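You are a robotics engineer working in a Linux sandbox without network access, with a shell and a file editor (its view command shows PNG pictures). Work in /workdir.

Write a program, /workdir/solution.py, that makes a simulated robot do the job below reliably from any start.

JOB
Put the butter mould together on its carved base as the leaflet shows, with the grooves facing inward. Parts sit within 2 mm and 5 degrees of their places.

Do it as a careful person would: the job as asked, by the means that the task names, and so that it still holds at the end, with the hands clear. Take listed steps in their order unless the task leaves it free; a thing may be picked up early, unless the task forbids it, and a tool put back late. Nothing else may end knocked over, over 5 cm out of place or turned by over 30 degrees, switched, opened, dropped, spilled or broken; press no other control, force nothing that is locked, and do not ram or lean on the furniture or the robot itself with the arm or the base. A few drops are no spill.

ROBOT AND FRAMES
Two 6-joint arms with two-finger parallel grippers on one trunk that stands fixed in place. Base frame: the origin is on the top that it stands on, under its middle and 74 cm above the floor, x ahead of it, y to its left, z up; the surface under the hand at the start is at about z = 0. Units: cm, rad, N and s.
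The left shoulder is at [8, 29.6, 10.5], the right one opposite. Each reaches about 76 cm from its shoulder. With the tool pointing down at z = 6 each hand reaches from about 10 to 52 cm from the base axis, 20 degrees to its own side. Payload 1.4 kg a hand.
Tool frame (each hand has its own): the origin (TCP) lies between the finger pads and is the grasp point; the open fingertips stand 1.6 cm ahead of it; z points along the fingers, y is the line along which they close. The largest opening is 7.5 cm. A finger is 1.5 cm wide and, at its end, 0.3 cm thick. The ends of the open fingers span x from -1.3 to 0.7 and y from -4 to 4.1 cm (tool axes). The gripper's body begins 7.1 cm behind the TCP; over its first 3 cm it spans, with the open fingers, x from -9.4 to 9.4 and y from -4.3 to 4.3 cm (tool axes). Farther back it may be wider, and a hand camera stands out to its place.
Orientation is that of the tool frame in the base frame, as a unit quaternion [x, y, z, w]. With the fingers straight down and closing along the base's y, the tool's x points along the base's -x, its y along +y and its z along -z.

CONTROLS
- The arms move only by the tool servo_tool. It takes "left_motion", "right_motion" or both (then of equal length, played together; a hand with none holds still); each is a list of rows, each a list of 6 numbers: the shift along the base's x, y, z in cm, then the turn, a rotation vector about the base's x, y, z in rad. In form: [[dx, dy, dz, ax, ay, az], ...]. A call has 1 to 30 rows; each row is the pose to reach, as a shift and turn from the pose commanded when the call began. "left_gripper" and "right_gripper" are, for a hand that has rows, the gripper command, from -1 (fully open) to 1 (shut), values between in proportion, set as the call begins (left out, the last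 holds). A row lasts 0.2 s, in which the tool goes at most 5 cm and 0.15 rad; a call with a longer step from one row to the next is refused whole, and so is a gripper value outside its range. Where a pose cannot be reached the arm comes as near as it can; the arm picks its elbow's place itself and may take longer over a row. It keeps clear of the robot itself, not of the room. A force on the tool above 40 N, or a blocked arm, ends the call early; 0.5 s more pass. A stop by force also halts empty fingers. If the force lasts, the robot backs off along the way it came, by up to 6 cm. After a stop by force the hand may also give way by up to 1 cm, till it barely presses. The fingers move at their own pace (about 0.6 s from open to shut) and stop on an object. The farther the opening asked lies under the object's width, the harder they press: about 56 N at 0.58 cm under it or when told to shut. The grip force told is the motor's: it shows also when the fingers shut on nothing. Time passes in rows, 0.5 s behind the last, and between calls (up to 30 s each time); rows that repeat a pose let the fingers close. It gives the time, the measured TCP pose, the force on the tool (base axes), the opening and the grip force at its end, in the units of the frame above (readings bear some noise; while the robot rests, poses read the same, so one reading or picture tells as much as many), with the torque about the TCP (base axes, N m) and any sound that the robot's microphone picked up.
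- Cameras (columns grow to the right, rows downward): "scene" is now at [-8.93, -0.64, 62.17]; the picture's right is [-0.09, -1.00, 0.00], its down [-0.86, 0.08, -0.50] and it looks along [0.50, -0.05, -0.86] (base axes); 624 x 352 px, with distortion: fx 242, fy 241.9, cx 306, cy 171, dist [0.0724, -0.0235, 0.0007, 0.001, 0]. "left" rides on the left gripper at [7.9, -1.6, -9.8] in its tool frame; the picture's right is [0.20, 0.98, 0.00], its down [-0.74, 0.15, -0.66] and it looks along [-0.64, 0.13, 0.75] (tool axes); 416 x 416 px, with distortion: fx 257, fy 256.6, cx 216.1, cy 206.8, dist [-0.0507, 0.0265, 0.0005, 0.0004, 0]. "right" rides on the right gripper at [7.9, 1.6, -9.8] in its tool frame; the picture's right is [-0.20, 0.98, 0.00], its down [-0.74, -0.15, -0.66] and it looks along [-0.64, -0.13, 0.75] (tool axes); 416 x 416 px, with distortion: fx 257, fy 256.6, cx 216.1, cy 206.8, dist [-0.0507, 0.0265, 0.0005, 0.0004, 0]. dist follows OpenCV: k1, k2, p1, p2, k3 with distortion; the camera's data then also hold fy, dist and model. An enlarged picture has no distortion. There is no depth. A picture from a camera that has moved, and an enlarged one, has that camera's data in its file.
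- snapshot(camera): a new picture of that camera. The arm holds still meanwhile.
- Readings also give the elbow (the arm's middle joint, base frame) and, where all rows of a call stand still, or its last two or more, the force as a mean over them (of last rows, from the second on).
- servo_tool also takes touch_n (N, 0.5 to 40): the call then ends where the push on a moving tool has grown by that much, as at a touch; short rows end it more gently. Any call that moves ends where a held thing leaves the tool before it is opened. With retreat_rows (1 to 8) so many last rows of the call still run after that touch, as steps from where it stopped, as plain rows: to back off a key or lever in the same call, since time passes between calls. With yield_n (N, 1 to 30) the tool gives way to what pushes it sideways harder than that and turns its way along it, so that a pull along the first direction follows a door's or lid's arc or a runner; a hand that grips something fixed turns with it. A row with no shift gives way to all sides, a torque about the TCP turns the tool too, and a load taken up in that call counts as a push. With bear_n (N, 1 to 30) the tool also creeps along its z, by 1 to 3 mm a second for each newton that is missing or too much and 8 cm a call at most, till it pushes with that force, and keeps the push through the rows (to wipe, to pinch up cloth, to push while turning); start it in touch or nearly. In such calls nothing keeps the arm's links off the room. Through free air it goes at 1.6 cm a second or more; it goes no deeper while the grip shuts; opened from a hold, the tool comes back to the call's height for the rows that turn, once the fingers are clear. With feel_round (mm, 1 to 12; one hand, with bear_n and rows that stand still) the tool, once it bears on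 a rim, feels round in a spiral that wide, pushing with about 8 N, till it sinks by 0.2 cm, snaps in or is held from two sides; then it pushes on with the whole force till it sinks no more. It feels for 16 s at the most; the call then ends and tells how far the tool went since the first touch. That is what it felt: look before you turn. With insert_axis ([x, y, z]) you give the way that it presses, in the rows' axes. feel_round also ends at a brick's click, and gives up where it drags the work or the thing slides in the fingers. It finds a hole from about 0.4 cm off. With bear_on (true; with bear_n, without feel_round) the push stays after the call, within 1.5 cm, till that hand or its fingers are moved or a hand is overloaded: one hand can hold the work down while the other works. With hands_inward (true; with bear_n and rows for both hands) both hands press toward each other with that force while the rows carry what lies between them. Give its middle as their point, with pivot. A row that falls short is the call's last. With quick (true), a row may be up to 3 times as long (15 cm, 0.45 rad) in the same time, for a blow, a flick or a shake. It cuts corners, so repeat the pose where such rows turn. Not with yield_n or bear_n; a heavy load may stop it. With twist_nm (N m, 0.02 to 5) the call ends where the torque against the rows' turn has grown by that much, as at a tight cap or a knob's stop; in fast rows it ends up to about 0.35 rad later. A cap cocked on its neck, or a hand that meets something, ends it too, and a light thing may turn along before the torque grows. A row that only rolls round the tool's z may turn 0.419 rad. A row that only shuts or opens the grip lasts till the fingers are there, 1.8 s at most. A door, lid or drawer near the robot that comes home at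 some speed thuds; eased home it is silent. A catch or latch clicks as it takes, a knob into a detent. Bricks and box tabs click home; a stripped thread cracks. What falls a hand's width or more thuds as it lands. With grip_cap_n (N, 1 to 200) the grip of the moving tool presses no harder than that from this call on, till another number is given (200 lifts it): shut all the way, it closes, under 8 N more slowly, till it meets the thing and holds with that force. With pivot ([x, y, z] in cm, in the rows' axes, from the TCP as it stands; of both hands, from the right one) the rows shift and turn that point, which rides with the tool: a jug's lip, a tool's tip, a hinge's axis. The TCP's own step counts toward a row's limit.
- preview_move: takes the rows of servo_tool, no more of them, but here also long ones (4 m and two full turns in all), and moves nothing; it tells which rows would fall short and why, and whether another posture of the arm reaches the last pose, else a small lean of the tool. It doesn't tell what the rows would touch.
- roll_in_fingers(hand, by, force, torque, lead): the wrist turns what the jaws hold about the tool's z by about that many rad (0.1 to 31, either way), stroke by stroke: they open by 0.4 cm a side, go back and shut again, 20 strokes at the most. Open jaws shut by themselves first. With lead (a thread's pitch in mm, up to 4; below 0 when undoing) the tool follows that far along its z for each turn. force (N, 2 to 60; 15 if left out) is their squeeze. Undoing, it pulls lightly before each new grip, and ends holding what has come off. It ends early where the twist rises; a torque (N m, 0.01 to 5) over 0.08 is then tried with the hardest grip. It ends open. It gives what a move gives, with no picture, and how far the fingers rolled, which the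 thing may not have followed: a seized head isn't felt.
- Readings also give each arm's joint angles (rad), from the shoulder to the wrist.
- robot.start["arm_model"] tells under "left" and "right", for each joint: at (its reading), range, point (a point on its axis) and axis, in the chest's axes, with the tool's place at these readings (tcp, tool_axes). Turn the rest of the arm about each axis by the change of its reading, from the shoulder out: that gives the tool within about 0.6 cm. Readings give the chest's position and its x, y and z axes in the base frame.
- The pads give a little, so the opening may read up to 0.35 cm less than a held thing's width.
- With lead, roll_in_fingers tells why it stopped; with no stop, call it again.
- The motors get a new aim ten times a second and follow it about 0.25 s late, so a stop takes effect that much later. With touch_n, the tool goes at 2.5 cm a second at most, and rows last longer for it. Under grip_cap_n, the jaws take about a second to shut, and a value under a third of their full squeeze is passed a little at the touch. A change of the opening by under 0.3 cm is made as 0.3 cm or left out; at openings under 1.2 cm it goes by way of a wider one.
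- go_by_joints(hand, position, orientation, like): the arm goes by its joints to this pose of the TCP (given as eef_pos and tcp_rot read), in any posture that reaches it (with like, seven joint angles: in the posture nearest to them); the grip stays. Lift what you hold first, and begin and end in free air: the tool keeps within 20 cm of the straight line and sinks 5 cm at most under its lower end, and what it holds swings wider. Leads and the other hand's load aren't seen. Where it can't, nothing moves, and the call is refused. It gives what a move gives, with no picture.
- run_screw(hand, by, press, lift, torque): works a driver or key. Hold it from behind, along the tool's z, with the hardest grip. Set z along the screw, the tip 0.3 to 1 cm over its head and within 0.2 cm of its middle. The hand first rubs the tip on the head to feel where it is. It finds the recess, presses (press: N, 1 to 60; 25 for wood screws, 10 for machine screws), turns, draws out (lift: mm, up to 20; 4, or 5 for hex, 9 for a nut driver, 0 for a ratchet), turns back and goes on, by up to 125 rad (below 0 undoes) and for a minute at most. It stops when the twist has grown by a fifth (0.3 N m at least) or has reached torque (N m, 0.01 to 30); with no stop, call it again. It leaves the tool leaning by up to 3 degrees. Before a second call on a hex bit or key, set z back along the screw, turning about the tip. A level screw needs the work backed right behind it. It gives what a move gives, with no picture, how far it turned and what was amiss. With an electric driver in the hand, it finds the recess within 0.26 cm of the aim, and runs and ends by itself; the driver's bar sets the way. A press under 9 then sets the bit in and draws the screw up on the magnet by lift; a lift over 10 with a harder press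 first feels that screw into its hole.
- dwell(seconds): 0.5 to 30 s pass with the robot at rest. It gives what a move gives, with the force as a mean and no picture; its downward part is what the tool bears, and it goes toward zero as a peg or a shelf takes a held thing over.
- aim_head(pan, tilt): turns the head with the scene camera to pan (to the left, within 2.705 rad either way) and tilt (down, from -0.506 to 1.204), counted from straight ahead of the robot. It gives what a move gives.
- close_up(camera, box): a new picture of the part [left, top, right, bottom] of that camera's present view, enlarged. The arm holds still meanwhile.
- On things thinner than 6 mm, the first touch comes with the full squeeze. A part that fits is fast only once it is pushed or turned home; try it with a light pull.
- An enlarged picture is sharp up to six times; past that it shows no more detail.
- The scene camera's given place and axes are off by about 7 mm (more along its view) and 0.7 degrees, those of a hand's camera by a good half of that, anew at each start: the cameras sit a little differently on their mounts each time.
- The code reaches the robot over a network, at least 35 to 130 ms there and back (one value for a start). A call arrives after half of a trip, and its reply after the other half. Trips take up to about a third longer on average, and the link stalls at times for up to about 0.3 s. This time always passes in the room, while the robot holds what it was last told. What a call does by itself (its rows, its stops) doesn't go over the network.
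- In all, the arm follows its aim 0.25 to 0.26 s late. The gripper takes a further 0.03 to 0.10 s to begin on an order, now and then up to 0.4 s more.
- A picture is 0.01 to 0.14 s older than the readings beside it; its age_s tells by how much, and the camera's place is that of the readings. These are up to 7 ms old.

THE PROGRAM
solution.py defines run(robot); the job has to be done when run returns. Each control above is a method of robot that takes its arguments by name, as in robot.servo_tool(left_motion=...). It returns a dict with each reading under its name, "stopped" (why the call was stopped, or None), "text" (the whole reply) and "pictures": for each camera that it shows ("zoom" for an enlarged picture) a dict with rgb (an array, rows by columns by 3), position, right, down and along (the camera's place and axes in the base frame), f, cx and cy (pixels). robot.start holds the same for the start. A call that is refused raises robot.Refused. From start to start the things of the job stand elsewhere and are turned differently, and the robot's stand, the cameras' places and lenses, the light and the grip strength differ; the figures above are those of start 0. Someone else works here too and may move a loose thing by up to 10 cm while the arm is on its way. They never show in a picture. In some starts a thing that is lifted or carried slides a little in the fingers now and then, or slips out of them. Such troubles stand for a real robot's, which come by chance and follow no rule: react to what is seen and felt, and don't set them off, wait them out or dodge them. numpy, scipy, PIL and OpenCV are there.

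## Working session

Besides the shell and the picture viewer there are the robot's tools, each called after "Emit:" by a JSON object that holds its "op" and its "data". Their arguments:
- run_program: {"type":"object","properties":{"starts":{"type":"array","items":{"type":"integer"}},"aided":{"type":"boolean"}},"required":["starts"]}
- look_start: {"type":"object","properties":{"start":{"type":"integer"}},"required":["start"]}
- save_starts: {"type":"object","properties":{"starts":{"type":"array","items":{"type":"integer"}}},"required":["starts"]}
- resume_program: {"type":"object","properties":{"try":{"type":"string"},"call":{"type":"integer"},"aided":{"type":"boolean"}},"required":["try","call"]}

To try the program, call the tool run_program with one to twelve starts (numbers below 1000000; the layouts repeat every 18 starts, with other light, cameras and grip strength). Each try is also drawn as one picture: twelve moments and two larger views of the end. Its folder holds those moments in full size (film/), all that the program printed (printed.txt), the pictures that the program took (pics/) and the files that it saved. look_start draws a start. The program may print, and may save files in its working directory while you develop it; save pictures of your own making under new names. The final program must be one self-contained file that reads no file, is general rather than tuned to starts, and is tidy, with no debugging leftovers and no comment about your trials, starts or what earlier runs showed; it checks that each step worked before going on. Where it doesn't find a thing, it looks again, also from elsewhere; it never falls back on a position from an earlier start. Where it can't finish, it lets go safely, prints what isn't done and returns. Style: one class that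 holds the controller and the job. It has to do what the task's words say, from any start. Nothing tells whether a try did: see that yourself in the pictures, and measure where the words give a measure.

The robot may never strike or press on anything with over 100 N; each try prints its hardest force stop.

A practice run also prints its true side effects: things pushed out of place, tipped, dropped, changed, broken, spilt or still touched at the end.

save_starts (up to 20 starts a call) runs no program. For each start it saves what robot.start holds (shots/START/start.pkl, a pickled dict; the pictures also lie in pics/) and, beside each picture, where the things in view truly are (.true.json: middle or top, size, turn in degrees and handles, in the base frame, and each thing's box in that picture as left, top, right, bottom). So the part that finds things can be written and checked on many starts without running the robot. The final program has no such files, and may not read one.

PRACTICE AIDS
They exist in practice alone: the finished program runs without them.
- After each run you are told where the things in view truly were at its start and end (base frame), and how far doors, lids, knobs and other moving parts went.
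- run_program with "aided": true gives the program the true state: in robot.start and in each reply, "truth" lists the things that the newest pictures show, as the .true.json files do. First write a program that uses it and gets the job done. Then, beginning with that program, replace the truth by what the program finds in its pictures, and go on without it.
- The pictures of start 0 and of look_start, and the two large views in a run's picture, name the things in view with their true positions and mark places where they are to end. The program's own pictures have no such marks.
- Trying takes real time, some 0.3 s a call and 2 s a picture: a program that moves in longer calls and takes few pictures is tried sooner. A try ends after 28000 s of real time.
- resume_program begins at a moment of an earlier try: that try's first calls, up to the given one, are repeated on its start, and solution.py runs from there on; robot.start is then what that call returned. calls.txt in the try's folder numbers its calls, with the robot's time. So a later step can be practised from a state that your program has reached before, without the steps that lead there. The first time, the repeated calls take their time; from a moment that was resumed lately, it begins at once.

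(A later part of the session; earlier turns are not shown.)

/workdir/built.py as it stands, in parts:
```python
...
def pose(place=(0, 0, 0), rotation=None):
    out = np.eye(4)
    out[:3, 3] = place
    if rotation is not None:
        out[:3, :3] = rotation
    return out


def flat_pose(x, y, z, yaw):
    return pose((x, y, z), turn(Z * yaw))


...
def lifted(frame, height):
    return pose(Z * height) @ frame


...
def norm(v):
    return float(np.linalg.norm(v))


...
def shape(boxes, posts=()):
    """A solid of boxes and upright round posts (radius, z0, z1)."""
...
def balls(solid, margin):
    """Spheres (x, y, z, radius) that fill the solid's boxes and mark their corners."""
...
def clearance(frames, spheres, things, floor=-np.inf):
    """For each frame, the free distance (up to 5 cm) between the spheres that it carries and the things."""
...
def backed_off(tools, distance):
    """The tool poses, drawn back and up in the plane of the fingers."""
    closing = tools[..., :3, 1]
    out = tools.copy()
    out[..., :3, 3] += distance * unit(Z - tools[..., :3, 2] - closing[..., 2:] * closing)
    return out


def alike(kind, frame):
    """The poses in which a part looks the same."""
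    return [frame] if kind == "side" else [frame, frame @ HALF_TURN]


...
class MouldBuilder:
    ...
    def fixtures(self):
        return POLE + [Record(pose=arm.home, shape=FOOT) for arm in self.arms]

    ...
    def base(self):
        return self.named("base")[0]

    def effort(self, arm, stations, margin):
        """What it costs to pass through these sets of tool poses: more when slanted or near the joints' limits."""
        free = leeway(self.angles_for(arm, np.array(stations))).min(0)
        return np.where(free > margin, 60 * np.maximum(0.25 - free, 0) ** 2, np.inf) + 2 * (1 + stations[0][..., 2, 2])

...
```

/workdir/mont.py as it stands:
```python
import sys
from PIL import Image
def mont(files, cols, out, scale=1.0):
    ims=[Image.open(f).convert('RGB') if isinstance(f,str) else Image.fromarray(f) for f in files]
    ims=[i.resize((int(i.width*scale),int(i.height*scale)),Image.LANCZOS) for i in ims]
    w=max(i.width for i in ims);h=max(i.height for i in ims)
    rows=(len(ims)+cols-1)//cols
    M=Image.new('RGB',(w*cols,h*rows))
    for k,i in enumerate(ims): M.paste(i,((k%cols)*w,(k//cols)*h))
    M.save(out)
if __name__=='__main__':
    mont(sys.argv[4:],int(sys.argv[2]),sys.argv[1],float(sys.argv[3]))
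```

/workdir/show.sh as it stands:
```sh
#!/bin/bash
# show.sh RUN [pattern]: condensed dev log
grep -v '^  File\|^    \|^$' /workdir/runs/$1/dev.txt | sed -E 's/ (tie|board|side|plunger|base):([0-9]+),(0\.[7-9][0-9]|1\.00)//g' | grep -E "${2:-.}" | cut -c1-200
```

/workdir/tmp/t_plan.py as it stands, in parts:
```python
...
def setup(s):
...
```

View /workdir/runs/013_start26/film.png

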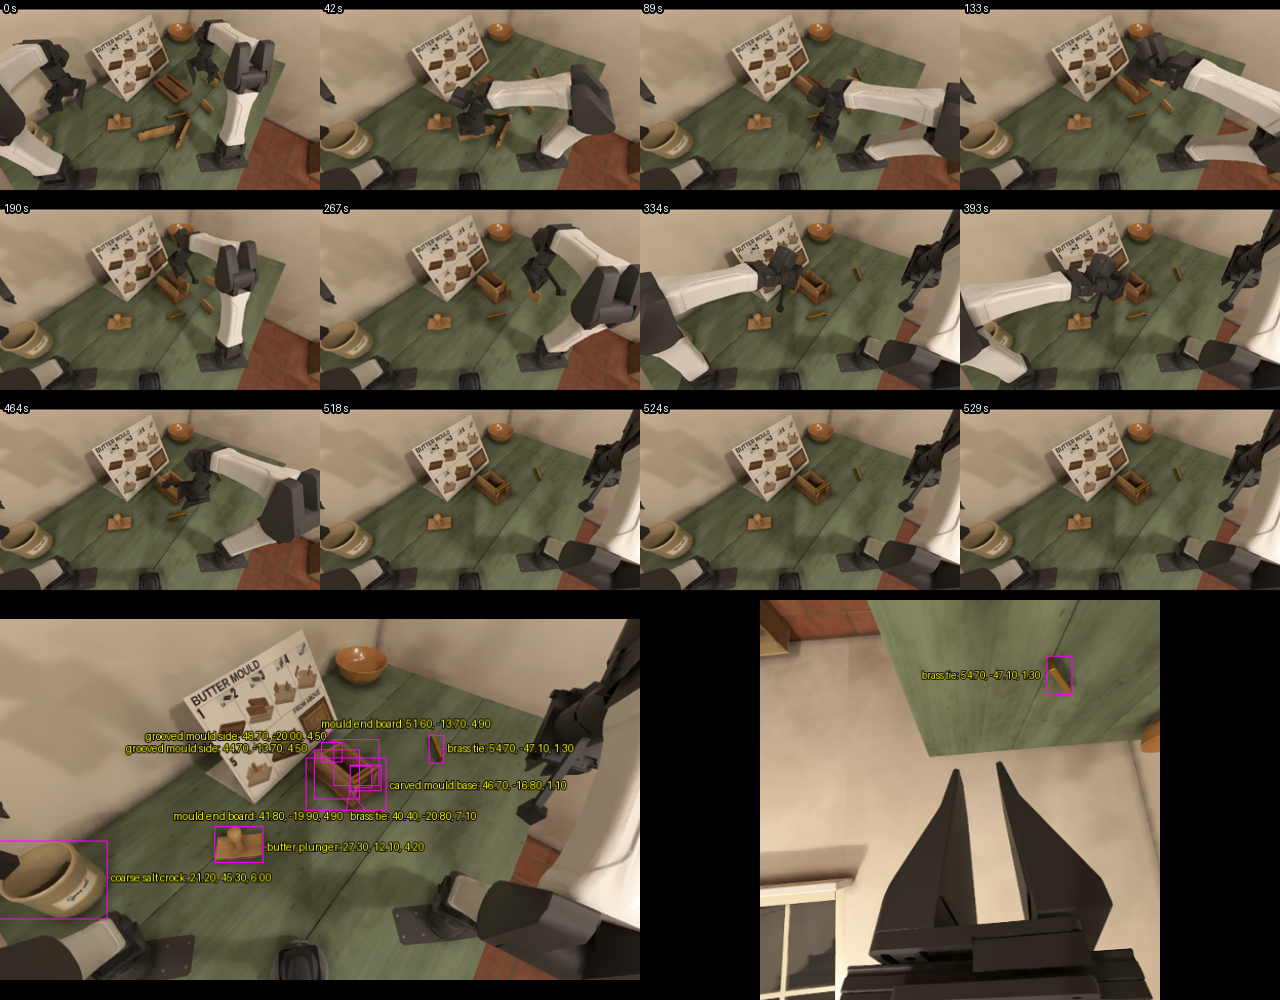

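```bash
cd /workdir && python3 mont.py tmp/m.png 2 0.55 runs/013_start25/look038.jpg runs/013_start25/look043.jpg $(grep -B4 "row 1 steps" runs/013_start25/dev.txt | grep -o "look[0-9]*" | tail -2 | sed -E 's/look([0-9]+)/runs\/013_start25\/look\1.jpg/'); grep -B14 "row 1 steps" runs/013_start25/dev.txt | sed -E 's/ (board|side|plunger|base):([0-9]+),([01]\.[0-9][0-9])//g' | cut -c1-170;  grep -B16 "row 1 steps" runs/013_start21/dev.txt | sed -E 's/ (board|side|plunger|base):([0-9]+),([01]\.[0-9][0-9])//g' | cut -c1-170
```

```text
615 824s plan tie none
615 824s plan tie at [30.42 11.13] n=1 left cost 1.0 slant 8 twist 0 pad [0.  0.  2.2] -> seat [7.4 0.  5.8]
615 824s plan tie none
615 824s plan tie at [30.42 11.13] n=1 left cost 1.0 slant 8 twist 0 pad [0.  0.  2.2] -> seat [7.4 0.  5.8]
620 836s   look211 l sw=0.13 hand[-2.0 1.1 1.2 | 0.01 0.17 0.05] st=1.0 tie:53,0.96 tie:38,0.87
620 836s plan tie at [30.55 11.16] n=1 left cost 1.0 slant 8 twist 0 pad [0.  0.  2.2] -> seat [7.4 0.  5.8]
623 839s   look212 l sw=0.00 hand[-0.5 0.1 -0.1 | 0.08 0.18 -0.03] st=0.5 tie:71,0.99 tie:57,0.77
626 846s at grip [0.5 -0.1 -1.3 | 0.02 -0.06 0.22] F [0.3, -0.1, 0.6] w 3.11
629 848s   look213 l sw=0.00 hand[0.0 -0.4 0.0 | -0.03 -0.02 -0.01] st=0.2 tie:50,0.98 tie:37,0.59 load[0.7 0.3 -1.4 | -0.01 -0.94 0.01]
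629 848s   look214 l sw=-1.00 hand[0.0 -0.4 0.0 | -0.03 -0.02 -0.02] st=0.2 tie:50,1.00 tie:37,0.89 load[-0.2 0.0 0.1 | -0.01 0.27 0.01]
629 848s plan tie at [30.42 10.59] n=1 left cost 2.0 slant 33 twist -0 pad [0.19 0.67 2.89] -> seat [7.4 0.  5.8]
633 853s   look215 l sw=0.00 hand[-1.1 -0.3 0.7 | 0.20 -0.32 0.14] st=1.1 tie:26,0.85 load[-2.6 0.3 2.0 | 0.01 -0.65 -0.02]
637 858s   look216 l sw=0.00 hand[-0.6 0.2 -1.0 | 0.08 0.22 -0.09] st=0.9 tie:76,0.96 tie:54,0.43 load[-0.4 -0.0 0.3 | -0.06 0.73 0.13]
637 858s   look217 l sw=-1.00 hand[-0.5 0.2 -0.8 | 0.09 0.28 -0.08] st=0.9 tie:76,0.96 tie:66,0.76 load[0.1 -0.1 -0.5 | -0.04 -0.06 -0.02]
637 858s TROUBLE row 1 steps farther than a row can; nothing moved
227 335s   look58 r sw=0.15 hand[1.6 1.4 1.2 | 0.48 -0.25 -0.31] st=0.8 tie:37,0.81 tie:14,0.50 load[0.5 -0.2 0.3 | -0.05 6.22 0.00]
227 335s   look59 r sw=-1.00 hand[1.6 1.4 1.2 | 0.48 -0.27 -0.31] st=0.8 tie:37,0.81 load[-0.1 0.0 0.1 | 0.01 -0.01 0.01]
229 338s   look60 r sw=0.12 hand[0.5 -1.0 -0.7 | -0.02 0.16 -0.15] st=0.8 tie:20,0.60 tie:11,0.55 load[0.1 0.1 0.5 | 0.01 -0.10 0.02]
230 340s put down [-3.0 3.1 -1.1 | -0.67 1.66 1.86] F [-1.6, -5.1, 12.0] w 1.05
233 342s   look61 r sw=0.00 hand[0.6 0.1 0.6 | -0.04 0.23 -0.02] st=0.9 tie:14,0.79 tie:36,0.72
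233 342s plan tie at [20.91 -8.06] n=1 right cost 1.8 slant 7 twist 0 pad [0.  0.  2.4] -> seat [7.4 0.  5.8]
238 350s   look62 r sw=0.14 hand[0.9 2.2 -0.2 | 0.24 -0.77 0.50] st=1.6 tie:33,0.85 tie:43,0.88
238 350s plan tie at [20.63 -7.92] n=1 right cost 1.9 slant 7 twist 0 pad [0.  0.  2.4] -> seat [7.4 0.  5.8]
241 353s   look63 r sw=0.00 hand[-0.6 -1.3 0.3 | -0.17 0.15 -0.05] st=1.0 tie:17,0.82 tie:56,0.84
244 360s at grip [0.5 -0.2 0.1 | -0.05 -0.24 0.07] F [0.7, 0.7, -0.1] w 3.15
247 362s   look64 r sw=0.00 hand[-0.0 0.3 -0.3 | 0.04 -0.01 0.01] st=0.4 tie:43,0.60 load[0.4 -0.4 -2.0 | 0.01 -0.23 -0.11]
247 362s   look65 r sw=-1.00 hand[-0.0 0.3 -0.3 | 0.04 -0.01 0.01] st=0.4 tie:48,0.88 load[0.0 0.0 -0.1 | -0.02 0.17 0.00]
247 362s plan tie at [20.85 -7.95] n=1 right cost 1.1 slant 20 twist -0 pad [ 0.22 -0.38  2.85] -> seat [7.4 0.  5.8]
251 369s   look66 r sw=0.13 hand[-0.3 0.5 -1.2 | -0.10 0.44 0.13] st=0.8 tie:68,0.74 tie:44,0.91 load[-2.7 0.1 1.3 | 0.13 -1.29 -0.04]
255 375s   look67 r sw=0.00 hand[-0.2 -0.4 -0.2 | 0.03 -0.04 0.07] st=0.6 tie:57,0.96 tie:93,0.57 load[-0.6 -0.1 -0.9 | 0.08 4.77 -0.28]
255 375s   look68 r sw=-1.00 hand[0.1 -0.6 0.3 | 0.18 -0.04 -0.02] st=0.6 tie:56,0.96 tie:68,0.82 load[-0.1 0.2 0.1 | 0.02 -0.54 -0.18]
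255 375s TROUBLE row 1 steps farther than a row can; nothing moved
```

```bash
cd /workdir && python3 - <<'E'
from mont import mont
from PIL import Image
import numpy as np
f=lambda r,n: np.array(Image.open(f'runs/013_start{r}/look{n:03d}.jpg'))
a=[f(25,38)[:,:832],f(25,38)[:,832:],f(25,43)[:,:832],f(25,212),f(25,213),f(25,214)]
mont([x[:,:832] if x.shape[1]>900 and i!=1 else x[:,:832] for i,x in enumerate(a)],3,'tmp/m.png',0.62)
E
```

```text
(no output)
```

View /workdir/tmp/m.png

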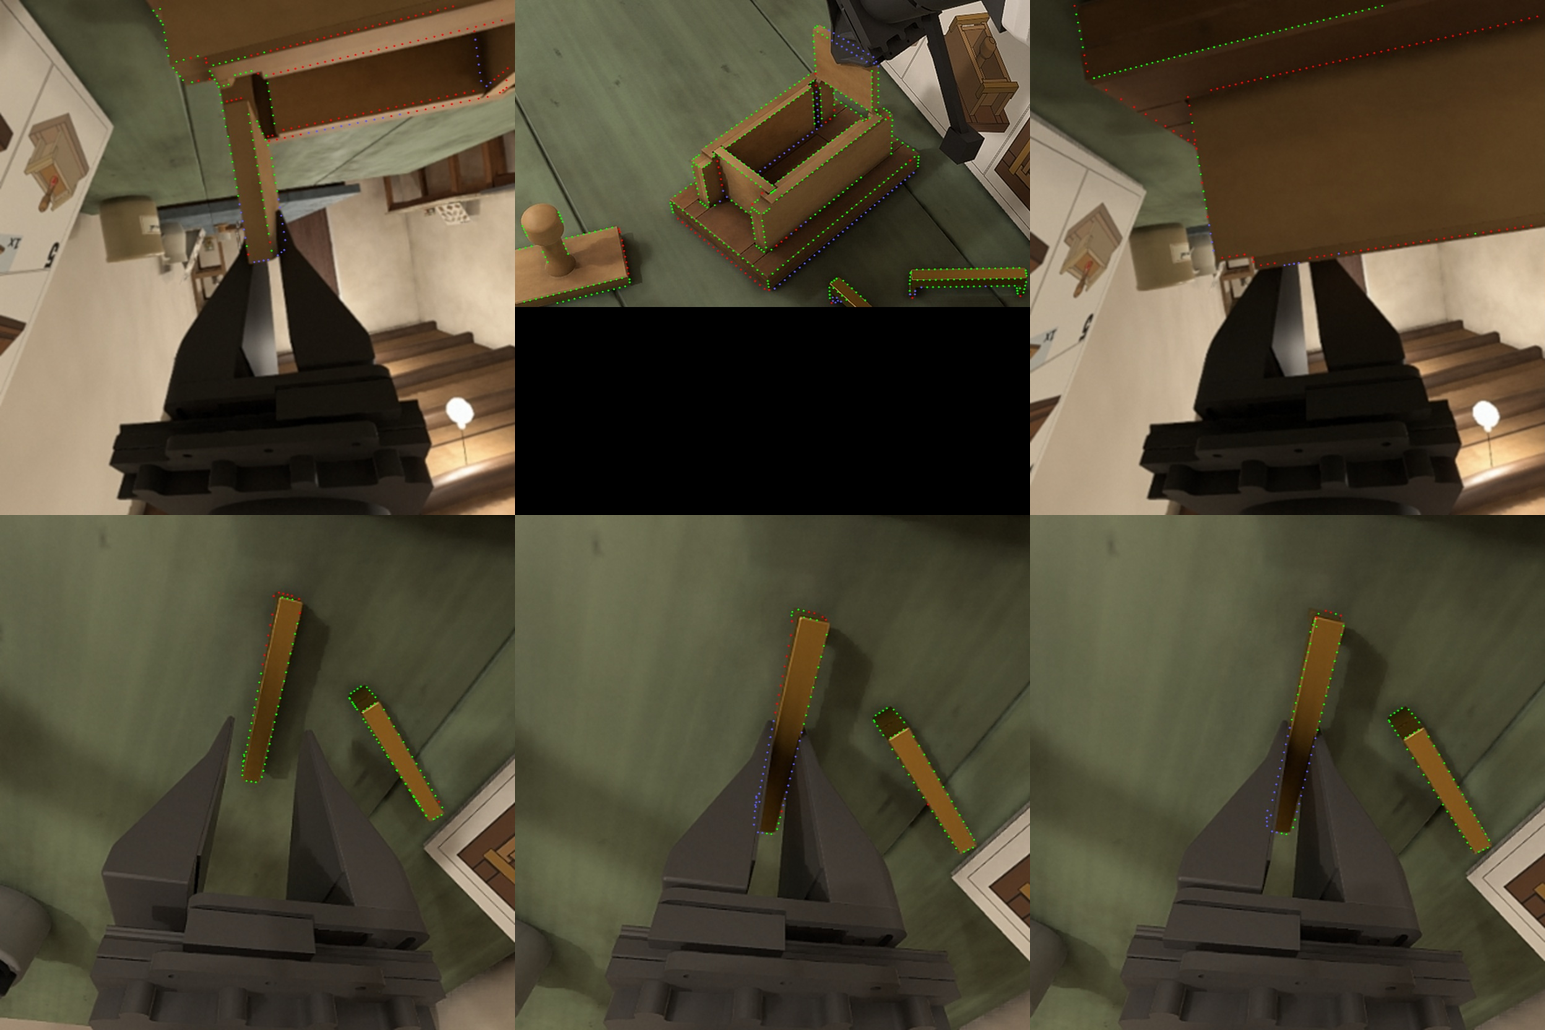

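```bash
cd /workdir && cat > tmp/t_base.py <<'E'
import sys; sys.argv=sys.argv[:1]+['x']; src=open('/workdir/tmp/t_plan.py').read().split('for s in map')[0]; exec(src)
def seatcost(b,base,kind,seat,arm):
    g=GRIPS[kind]; slant=1+g.tools[:,2,2]; ok=(slant<.55)&(g.costs<.9)
    tools=np.concatenate([base@q@g.tools[ok] for q in alike(kind,seat)])
    c=b.effort(arm,[tools,backed_off(tools,HOVER),lifted(tools,DEPTHS[kind]+1)],.07)+np.tile(8*slant[ok],2)
    k=c.argmin(); return c[k],np.degrees(np.arccos(np.clip(-tools[k,2,2],-1,1)))
def total(b,base,arms):
    return np.array([min((seatcost(b,base,k,s,a) for a in arms),key=lambda x:x[0]) for k in SEATS for s in SEATS[k]])
for s in (0,2,3,5,7,8,9,11,12,13,14,15,16,17):
    b=setup(s); base=b.base(); near=[min(b.arms,key=lambda a:norm(a.home[:3,3]-base.pose[:3,3]))]
    t0=total(b,base.pose,near); tb=total(b,base.pose,b.arms)
    others=b.room+b.fixtures()+[p for p in b.parts if p is not base]
    C=np.array([pose((r*np.cos(a),r*np.sin(a),0))@base.pose@flat_pose(0,0,0,y*DEG) for r in (0,2,4.2) for a in np.arange(12 if r else 1)*np.pi/6 for y in (-25,-12,0,12,25)])
    cl=clearance(C,balls(base.shape,0),others); C2=C[cl>1.5]
    T=[total(b,c,near) for c in C2]; k=np.argmin([t[:,0].sum() for t in T])
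    print(s,'near',t0[2:6,1].round(),t0[2:6,0].max().round(1),'| both',tb[2:6,1].round(),tb[2:6,0].max().round(1),'| moved',T[k][2:6,1].round(),T[k][2:6,0].max().round(1),gap(C2[k],base.pose)[[0,1,5]],len(C2))
E
python3 tmp/t_base.py
```

```text
{'side': 406, 'board': 614, 'tie': 532, 'plunger': 522}Traceback (most recent call last):
  File "/workdir/tmp/t_base.py", line 11, in <module>
    t0=total(b,base.pose,near); tb=total(b,base.pose,b.arms)
  File "/workdir/tmp/t_base.py", line 8, in total
    return np.array([min((seatcost(b,base,k,s,a) for a in arms),key=lambda x:x[0]) for k in SEATS for s in SEATS[k]])
                     ~~~^^^^^^^^^^^^^^^^^^^^^^^^^^^^^^^^^^^^^^^^^^^^^^^^^^^^^^^^^^
  File "/workdir/tmp/t_base.py", line 8, in <genexpr>
    return np.array([min((seatcost(b,base,k,s,a) for a in arms),key=lambda x:x[0]) for k in SEATS for s in SEATS[k]])
                          ~~~~~~~~^^^^^^^^^^^^^^
  File "/workdir/tmp/t_base.py", line 5, in seatcost
    c=b.effort(arm,[tools,backed_off(tools,HOVER),lifted(tools,DEPTHS[kind]+1)],.07)+np.tile(8*slant[ok],2)
      ~~~~~~~~~~~~~~~~~~~~~~~~~~~~~~~~~~~~~~~~~~~~~~~~~~~~~~~~~~~~~~~~~~~~~~~~~~~~~~^~~~~~~~~~~~~~~~~~~~~~~
ValueError: operands could not be broadcast together with shapes (28,) (56,) 
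```

```bash
cd /workdir && sed -i 's/np.tile(8\*slant\[ok\],2)/np.tile(8*slant[ok],len(alike(kind,seat)))/' tmp/t_base.py && python3 tmp/t_base.py
```

```text
{'side': 406, 'board': 614, 'tie': 532, 'plunger': 522}
0 near [15.  7. 15.  7.] 0.4 | both [15.  7. 15.  7.] 0.4 | moved [7. 7. 7. 7.] 0.1 [-3.64 -2.1  -0.44] 124
2 near [15.  7.  7.  0.] 0.5 | both [15.  7.  7.  0.] 0.5 | moved [8. 7. 7. 0.] 0.1 [-2.1  -3.64  0.44] 85
3 near [ 7. 15.  0. 15.] 1.0 | both [ 7. 15.  0. 15.] 1.0 | moved [7. 7. 0. 7.] 0.2 [-3.64 -2.1   0.21] 80
5 near [22. 15. 22.  7.] 0.8 | both [22. 15. 22.  7.] 0.8 | moved [15.  8.  8.  7.] 0.3 [-3.64 -2.1  -0.44] 104
7 near [38.  8. 60.  0.] inf | both [38.  8. 52.  0.] 4.7 | moved [15.  7. 15.  7.] 0.4 [-3.64  2.1  -0.21] 81
8 near [60. 15. 60.  7.] inf | both [52. 15. 52.  7.] 3.9 | moved [22.  8. 15.  7.] 0.8 [-3.64 -2.1   0.21] 75
9 near [15. 15.  8. 15.] 0.3 | both [15. 15.  8. 15.] 0.3 | moved [15.  8.  8.  8.] 0.3 [-2.1  -3.64 -0.44] 69
11 near [ 8. 15.  7.  8.] 0.3 | both [ 8. 15.  7.  8.] 0.3 | moved [7. 7. 7. 7.] 0.1 [-3.64 -2.1   0.44] 90
12 near [ 8. 22.  7. 22.] 0.8 | both [ 8. 22.  7. 22.] 0.8 | moved [ 7. 15.  7. 15.] 0.3 [-3.64  2.1  -0.21] 98
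13 near [7. 8. 0. 7.] 1.2 | both [7. 8. 0. 7.] 1.2 | moved [7. 7. 0. 7.] 0.2 [-1.73 -1.   -0.44] 114
14 near [ 7. 60.  0. 60.] inf | both [ 7. 45.  0. 38.] 2.9 | moved [ 7. 15.  0.  8.] 0.4 [-3.64 -2.1   0.44] 107
15 near [ 7. 15.  7. 15.] 0.3 | both [ 7. 15.  7. 15.] 0.3 | moved [7. 7. 7. 7.] 0.1 [-4.2   0.   -0.44] 118
16 near [22. 15. 15.  7.] 0.8 | both [22. 15. 15.  7.] 0.8 | moved [15.  8.  8.  7.] 0.3 [-3.64  2.1  -0.21] 80
17 near [60.  7. 60.  7.] inf | both [38.  7. 38.  7.] 2.7 | moved [15.  8. 15.  7.] 0.5 [-3.64 -2.1   0.44] 64
```

```bash
cd /workdir && grep -v "^  File\|^    \|^$" runs/013_start19/dev.txt | awk '$1>=190 && $1<=218' | sed -E 's/ (board|side|plunger|base):([0-9]+),([01]\.[0-9][0-9])//g' | cut -c1-170; grep -h "^[0-9]* [0-9]*s seat" runs/013*/dev.txt | cut -d' ' -f4- | sort | column -c 200; ./show.sh 013_start26 'plan|put|TROUBLE' | awk '$1>=73 && $1<=272' | cut -c1-140
```

```text
190 274s   look44 l sw=0.00 hand[0.0 -0.0 0.0 | -0.00 -0.00 0.00] st=0.0 tie:37,0.78 load[0.0 0.3 -1.3 | -0.02 -0.35 0.02]
190 274s plan tie at [31.42  1.69] n=1 left cost 8.9 slant 7 twist -0 pad [0.03 0.02 2.27] -> rest [19.5 20.  -0. ]
194 281s   look45 l sw=0.13 hand[0.0 -1.1 0.6 | -0.24 -0.22 -0.24] st=0.6 tie:42,0.69 tie:43,1.00 load[0.1 0.1 -0.8 | -0.05 0.20 -0.10]
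196 283s   look46 l sw=0.00 hand[0.1 0.4 -0.8 | 0.14 0.02 0.06] st=0.5 tie:40,0.78 tie:50,1.00 load[0.1 -0.0 -0.0 | -0.05 0.23 -0.02]
197 285s put down [-0.0 0.6 0.7 | 0.11 0.08 -0.20] F [2.2, -1.2, 5.7] w 1.05
200 288s   look47 l sw=0.00 hand[-0.2 0.3 0.3 | -0.02 0.15 0.17] st=0.7 tie:61,0.69 tie:35,1.00
200 288s plan tie at [19.45 20.05] n=1 left cost 1.2 slant 7 twist 0 pad [0.  0.  2.4] -> seat [7.4 0.  5.8]
200 288s plan tie at [19.45 20.05] n=1 left cost 1.3 slant 7 twist 0 pad [0.  0.  2.4] -> seat [-7.4  0.   5.8]
200 288s plan tie at [44.47  9.38] n=1 left cost 2.8 slant 15 twist 0 pad [0.  0.  2.6] -> seat [7.4 0.  5.8]
200 288s plan tie at [44.47  9.38] n=1 left cost 2.8 slant 15 twist 0 pad [0.  0.  2.6] -> seat [-7.4  0.   5.8]
200 288s plan tie at [19.45 20.05] n=1 left cost 1.2 slant 7 twist 0 pad [0.  0.  2.4] -> seat [7.4 0.  5.8]
205 294s   look48 l sw=0.00 hand[0.5 -0.6 0.6 | -0.07 0.11 -0.04] st=0.7 tie:45,1.00 tie:24,0.96
205 294s plan tie at [19.45 20.04] n=1 left cost 1.2 slant 7 twist 0 pad [0.  0.  2.4] -> seat [7.4 0.  5.8]
208 298s   look49 l sw=0.00 hand[-0.1 0.5 0.0 | -0.08 0.03 0.08] st=0.6 tie:59,0.80 tie:33,1.00
211 304s at grip [0.0 -0.2 -0.0 | -0.16 -0.05 0.00] F [-0.5, -0.3, 1.4] w 3.15
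214 307s   look50 l sw=0.00 hand[-0.1 -0.3 -0.2 | 0.04 -0.01 -0.09] st=0.4 tie:41,0.71 tie:46,1.00 load[-0.2 0.3 -1.2 | -0.06 0.55 0.07]
214 307s plan tie at [19.25 20.12] n=1 left cost 8.9 slant 8 twist 0 pad [ 0.03 -0.    2.28] -> rest [40. 44. -0.]
218 313s   look51 l sw=0.15 hand[-0.5 -0.7 -0.1 | -0.12 0.04 -0.19] st=0.4 tie:40,0.55 load[0.3 0.2 -0.6 | 0.03 -0.32 0.05]
218 313s   look52 l sw=-1.00 hand[-0.5 -0.7 -0.1 | -0.12 0.04 -0.19] st=0.4 tie:37,0.68 load[0.4 0.0 -0.2 | -0.04 0.14 -0.01]
73 103s plan side at [ 18.4  -15.55] n=1 right cost 15.9 slant 90 twist 0 pad [-4.  -0.3  3.1] -> rest [ 58.26 -27.17   8.  ]
78 113s plan side at [ 18.11 -15.46] n=1 right cost 20.5 slant 90 twist 0 pad [-4.  -0.3  3.1] -> rest [ 35.28 -41.46   8.  ]
87 126s plan side at [ 18.04 -15.36] n=1 right cost 12.7 slant 84 twist 0 pad [-4.06  0.3   2.98] -> rest [ 36.09 -44.79   8.  ]
95 141s put down [2.3 -3.7 8.2 | -1.32 -1.30 -0.04] F [-0.1, -0.7, 2.9] w 6.29
98 144s plan side at [ 36.48 -44.98] n=1 right cost 2.0 slant 23 twist 0 pad [0. 0. 5.] -> seat [ 0.  -3.7  1.4]
105 155s plan side at [ 36.51 -45.24] n=1 right cost 2.0 slant 23 twist 0 pad [0. 0. 5.] -> seat [ 0.  -3.7  1.4]
115 170s plan side at [ 36.4  -45.17] n=1 right cost 0.8 slant 23 twist -0 pad [0.16 0.01 4.84] -> seat [ 0.  -3.7  1.4]
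135 199s plan board at [ 30.26 -30.66] n=1 right cost 12.8 slant 0 twist 0 pad [0.  0.  4.4] -> rest [33.5 -5.5 -0. ]
135 199s plan board at [ 30.26 -30.66] n=1 right cost 0.9 slant 7 twist 0 pad [0.  0.  4.4] -> seat [-5.8  0.   2.2]
135 199s plan board at [ 47.56 -39.07] n=1 right cost 12.9 slant 15 twist 0 pad [0.  0.  4.4] -> rest [33.  -6.5 -0. ]
135 199s plan board at [ 47.56 -39.07] n=1 right cost 1.0 slant 15 twist 0 pad [0.  0.  4.4] -> seat [-5.8  0.   2.2]
135 199s plan board at [ 47.56 -39.07] n=1 right cost 1.0 slant 15 twist 0 pad [0.  0.  4.4] -> seat [-5.8  0.   2.2]
140 206s plan board at [ 47.59 -39.18] n=1 right cost 1.0 slant 15 twist 0 pad [0.  0.  4.4] -> seat [-5.8  0.   2.2]
149 218s plan board at [ 47.55 -39.21] n=1 right cost 0.9 slant 14 twist -0 pad [ 0.01 -0.04  4.18] -> seat [-5.8  0.   2.2]
168 246s plan board at [ 30.22 -30.66] n=1 right cost 12.7 slant 0 twist 0 pad [0.  0.  4.4] -> rest [35.5 -6.  -0. ]
173 252s plan board at [ 30.2  -30.68] n=1 right cost 12.8 slant 8 twist 0 pad [0.  0.  4.4] -> rest [35.5 -5.5 -0. ]
182 264s plan board at [ 30.22 -30.67] n=1 right cost 12.8 slant 7 twist -0 pad [ 0.01 -0.08  4.29] -> rest [37.5 -4.  -0. ]
189 274s put down [0.5 -1.2 2.1 | 0.15 -0.28 -0.32] F [2.0, 0.9, 4.1] w 0.72
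192 276s plan board at [37.66 -4.14] n=1 left cost 5.1 slant 52 twist 0 pad [0.  0.  4.4] -> seat [5.8 0.  2.2]
198 288s plan board at [37.79 -4.2 ] n=1 left cost 5.1 slant 52 twist 0 pad [0.  0.  4.4] -> seat [5.8 0.  2.2]
207 300s plan board at [37.68 -3.55] n=1 left cost 13.5 slant 52 twist -0 pad [-0.06 -0.32  4.11] -> rest [39.5 -3.  -0. ]
214 309s put down [1.7 -2.7 2.3 | -0.82 -0.41 -0.12] F [-0.1, -1.0, 1.6] w 0.7
217 311s plan board at [39.85 -3.15] n=1 left cost 5.5 slant 52 twist 0 pad [0.  0.  4.4] -> seat [5.8 0.  2.2]
222 316s plan board at [39.87 -3.18] n=1 left cost 5.4 slant 52 twist 0 pad [0.  0.  4.4] -> seat [5.8 0.  2.2]
232 330s plan board at [39.61 -2.76] n=1 left cost 13.5 slant 52 twist 0 pad [-0.04 -0.24  4.14] -> rest [36. -5. -0.]
239 339s put down [1.1 -3.2 2.6 | -0.68 -0.19 -0.14] F [0.0, 0.7, 1.5] w 0.7
242 342s plan board at [36.32 -5.16] n=1 left cost 5.1 slant 52 twist 0 pad [0.  0.  4.4] -> seat [5.8 0.  2.2]
247 347s plan board at [36.57 -5.27] n=1 left cost 5.1 slant 52 twist 0 pad [0.  0.  4.4] -> seat [5.8 0.  2.2]
256 359s plan board at [36.37 -4.94] n=1 left cost 13.5 slant 53 twist 0 pad [-0.03 -0.22  4.14] -> rest [37.5 -4.5 -0. ]
263 368s put down [1.3 -2.0 4.5 | -0.82 -0.25 0.00] F [-1.2, 1.6, 1.7] w 0.7
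266 371s plan board at [37.74 -4.52] n=1 left cost 5.1 slant 52 twist 0 pad [0.  0.  4.4] -> seat [5.8 0.  2.2]
271 376s plan board at [37.98 -4.71] n=1 left cost 5.1 slant 52 twist 0 pad [0.  0.  4.4] -> seat [5.8 0.  2.2]bash: column: command not found
```

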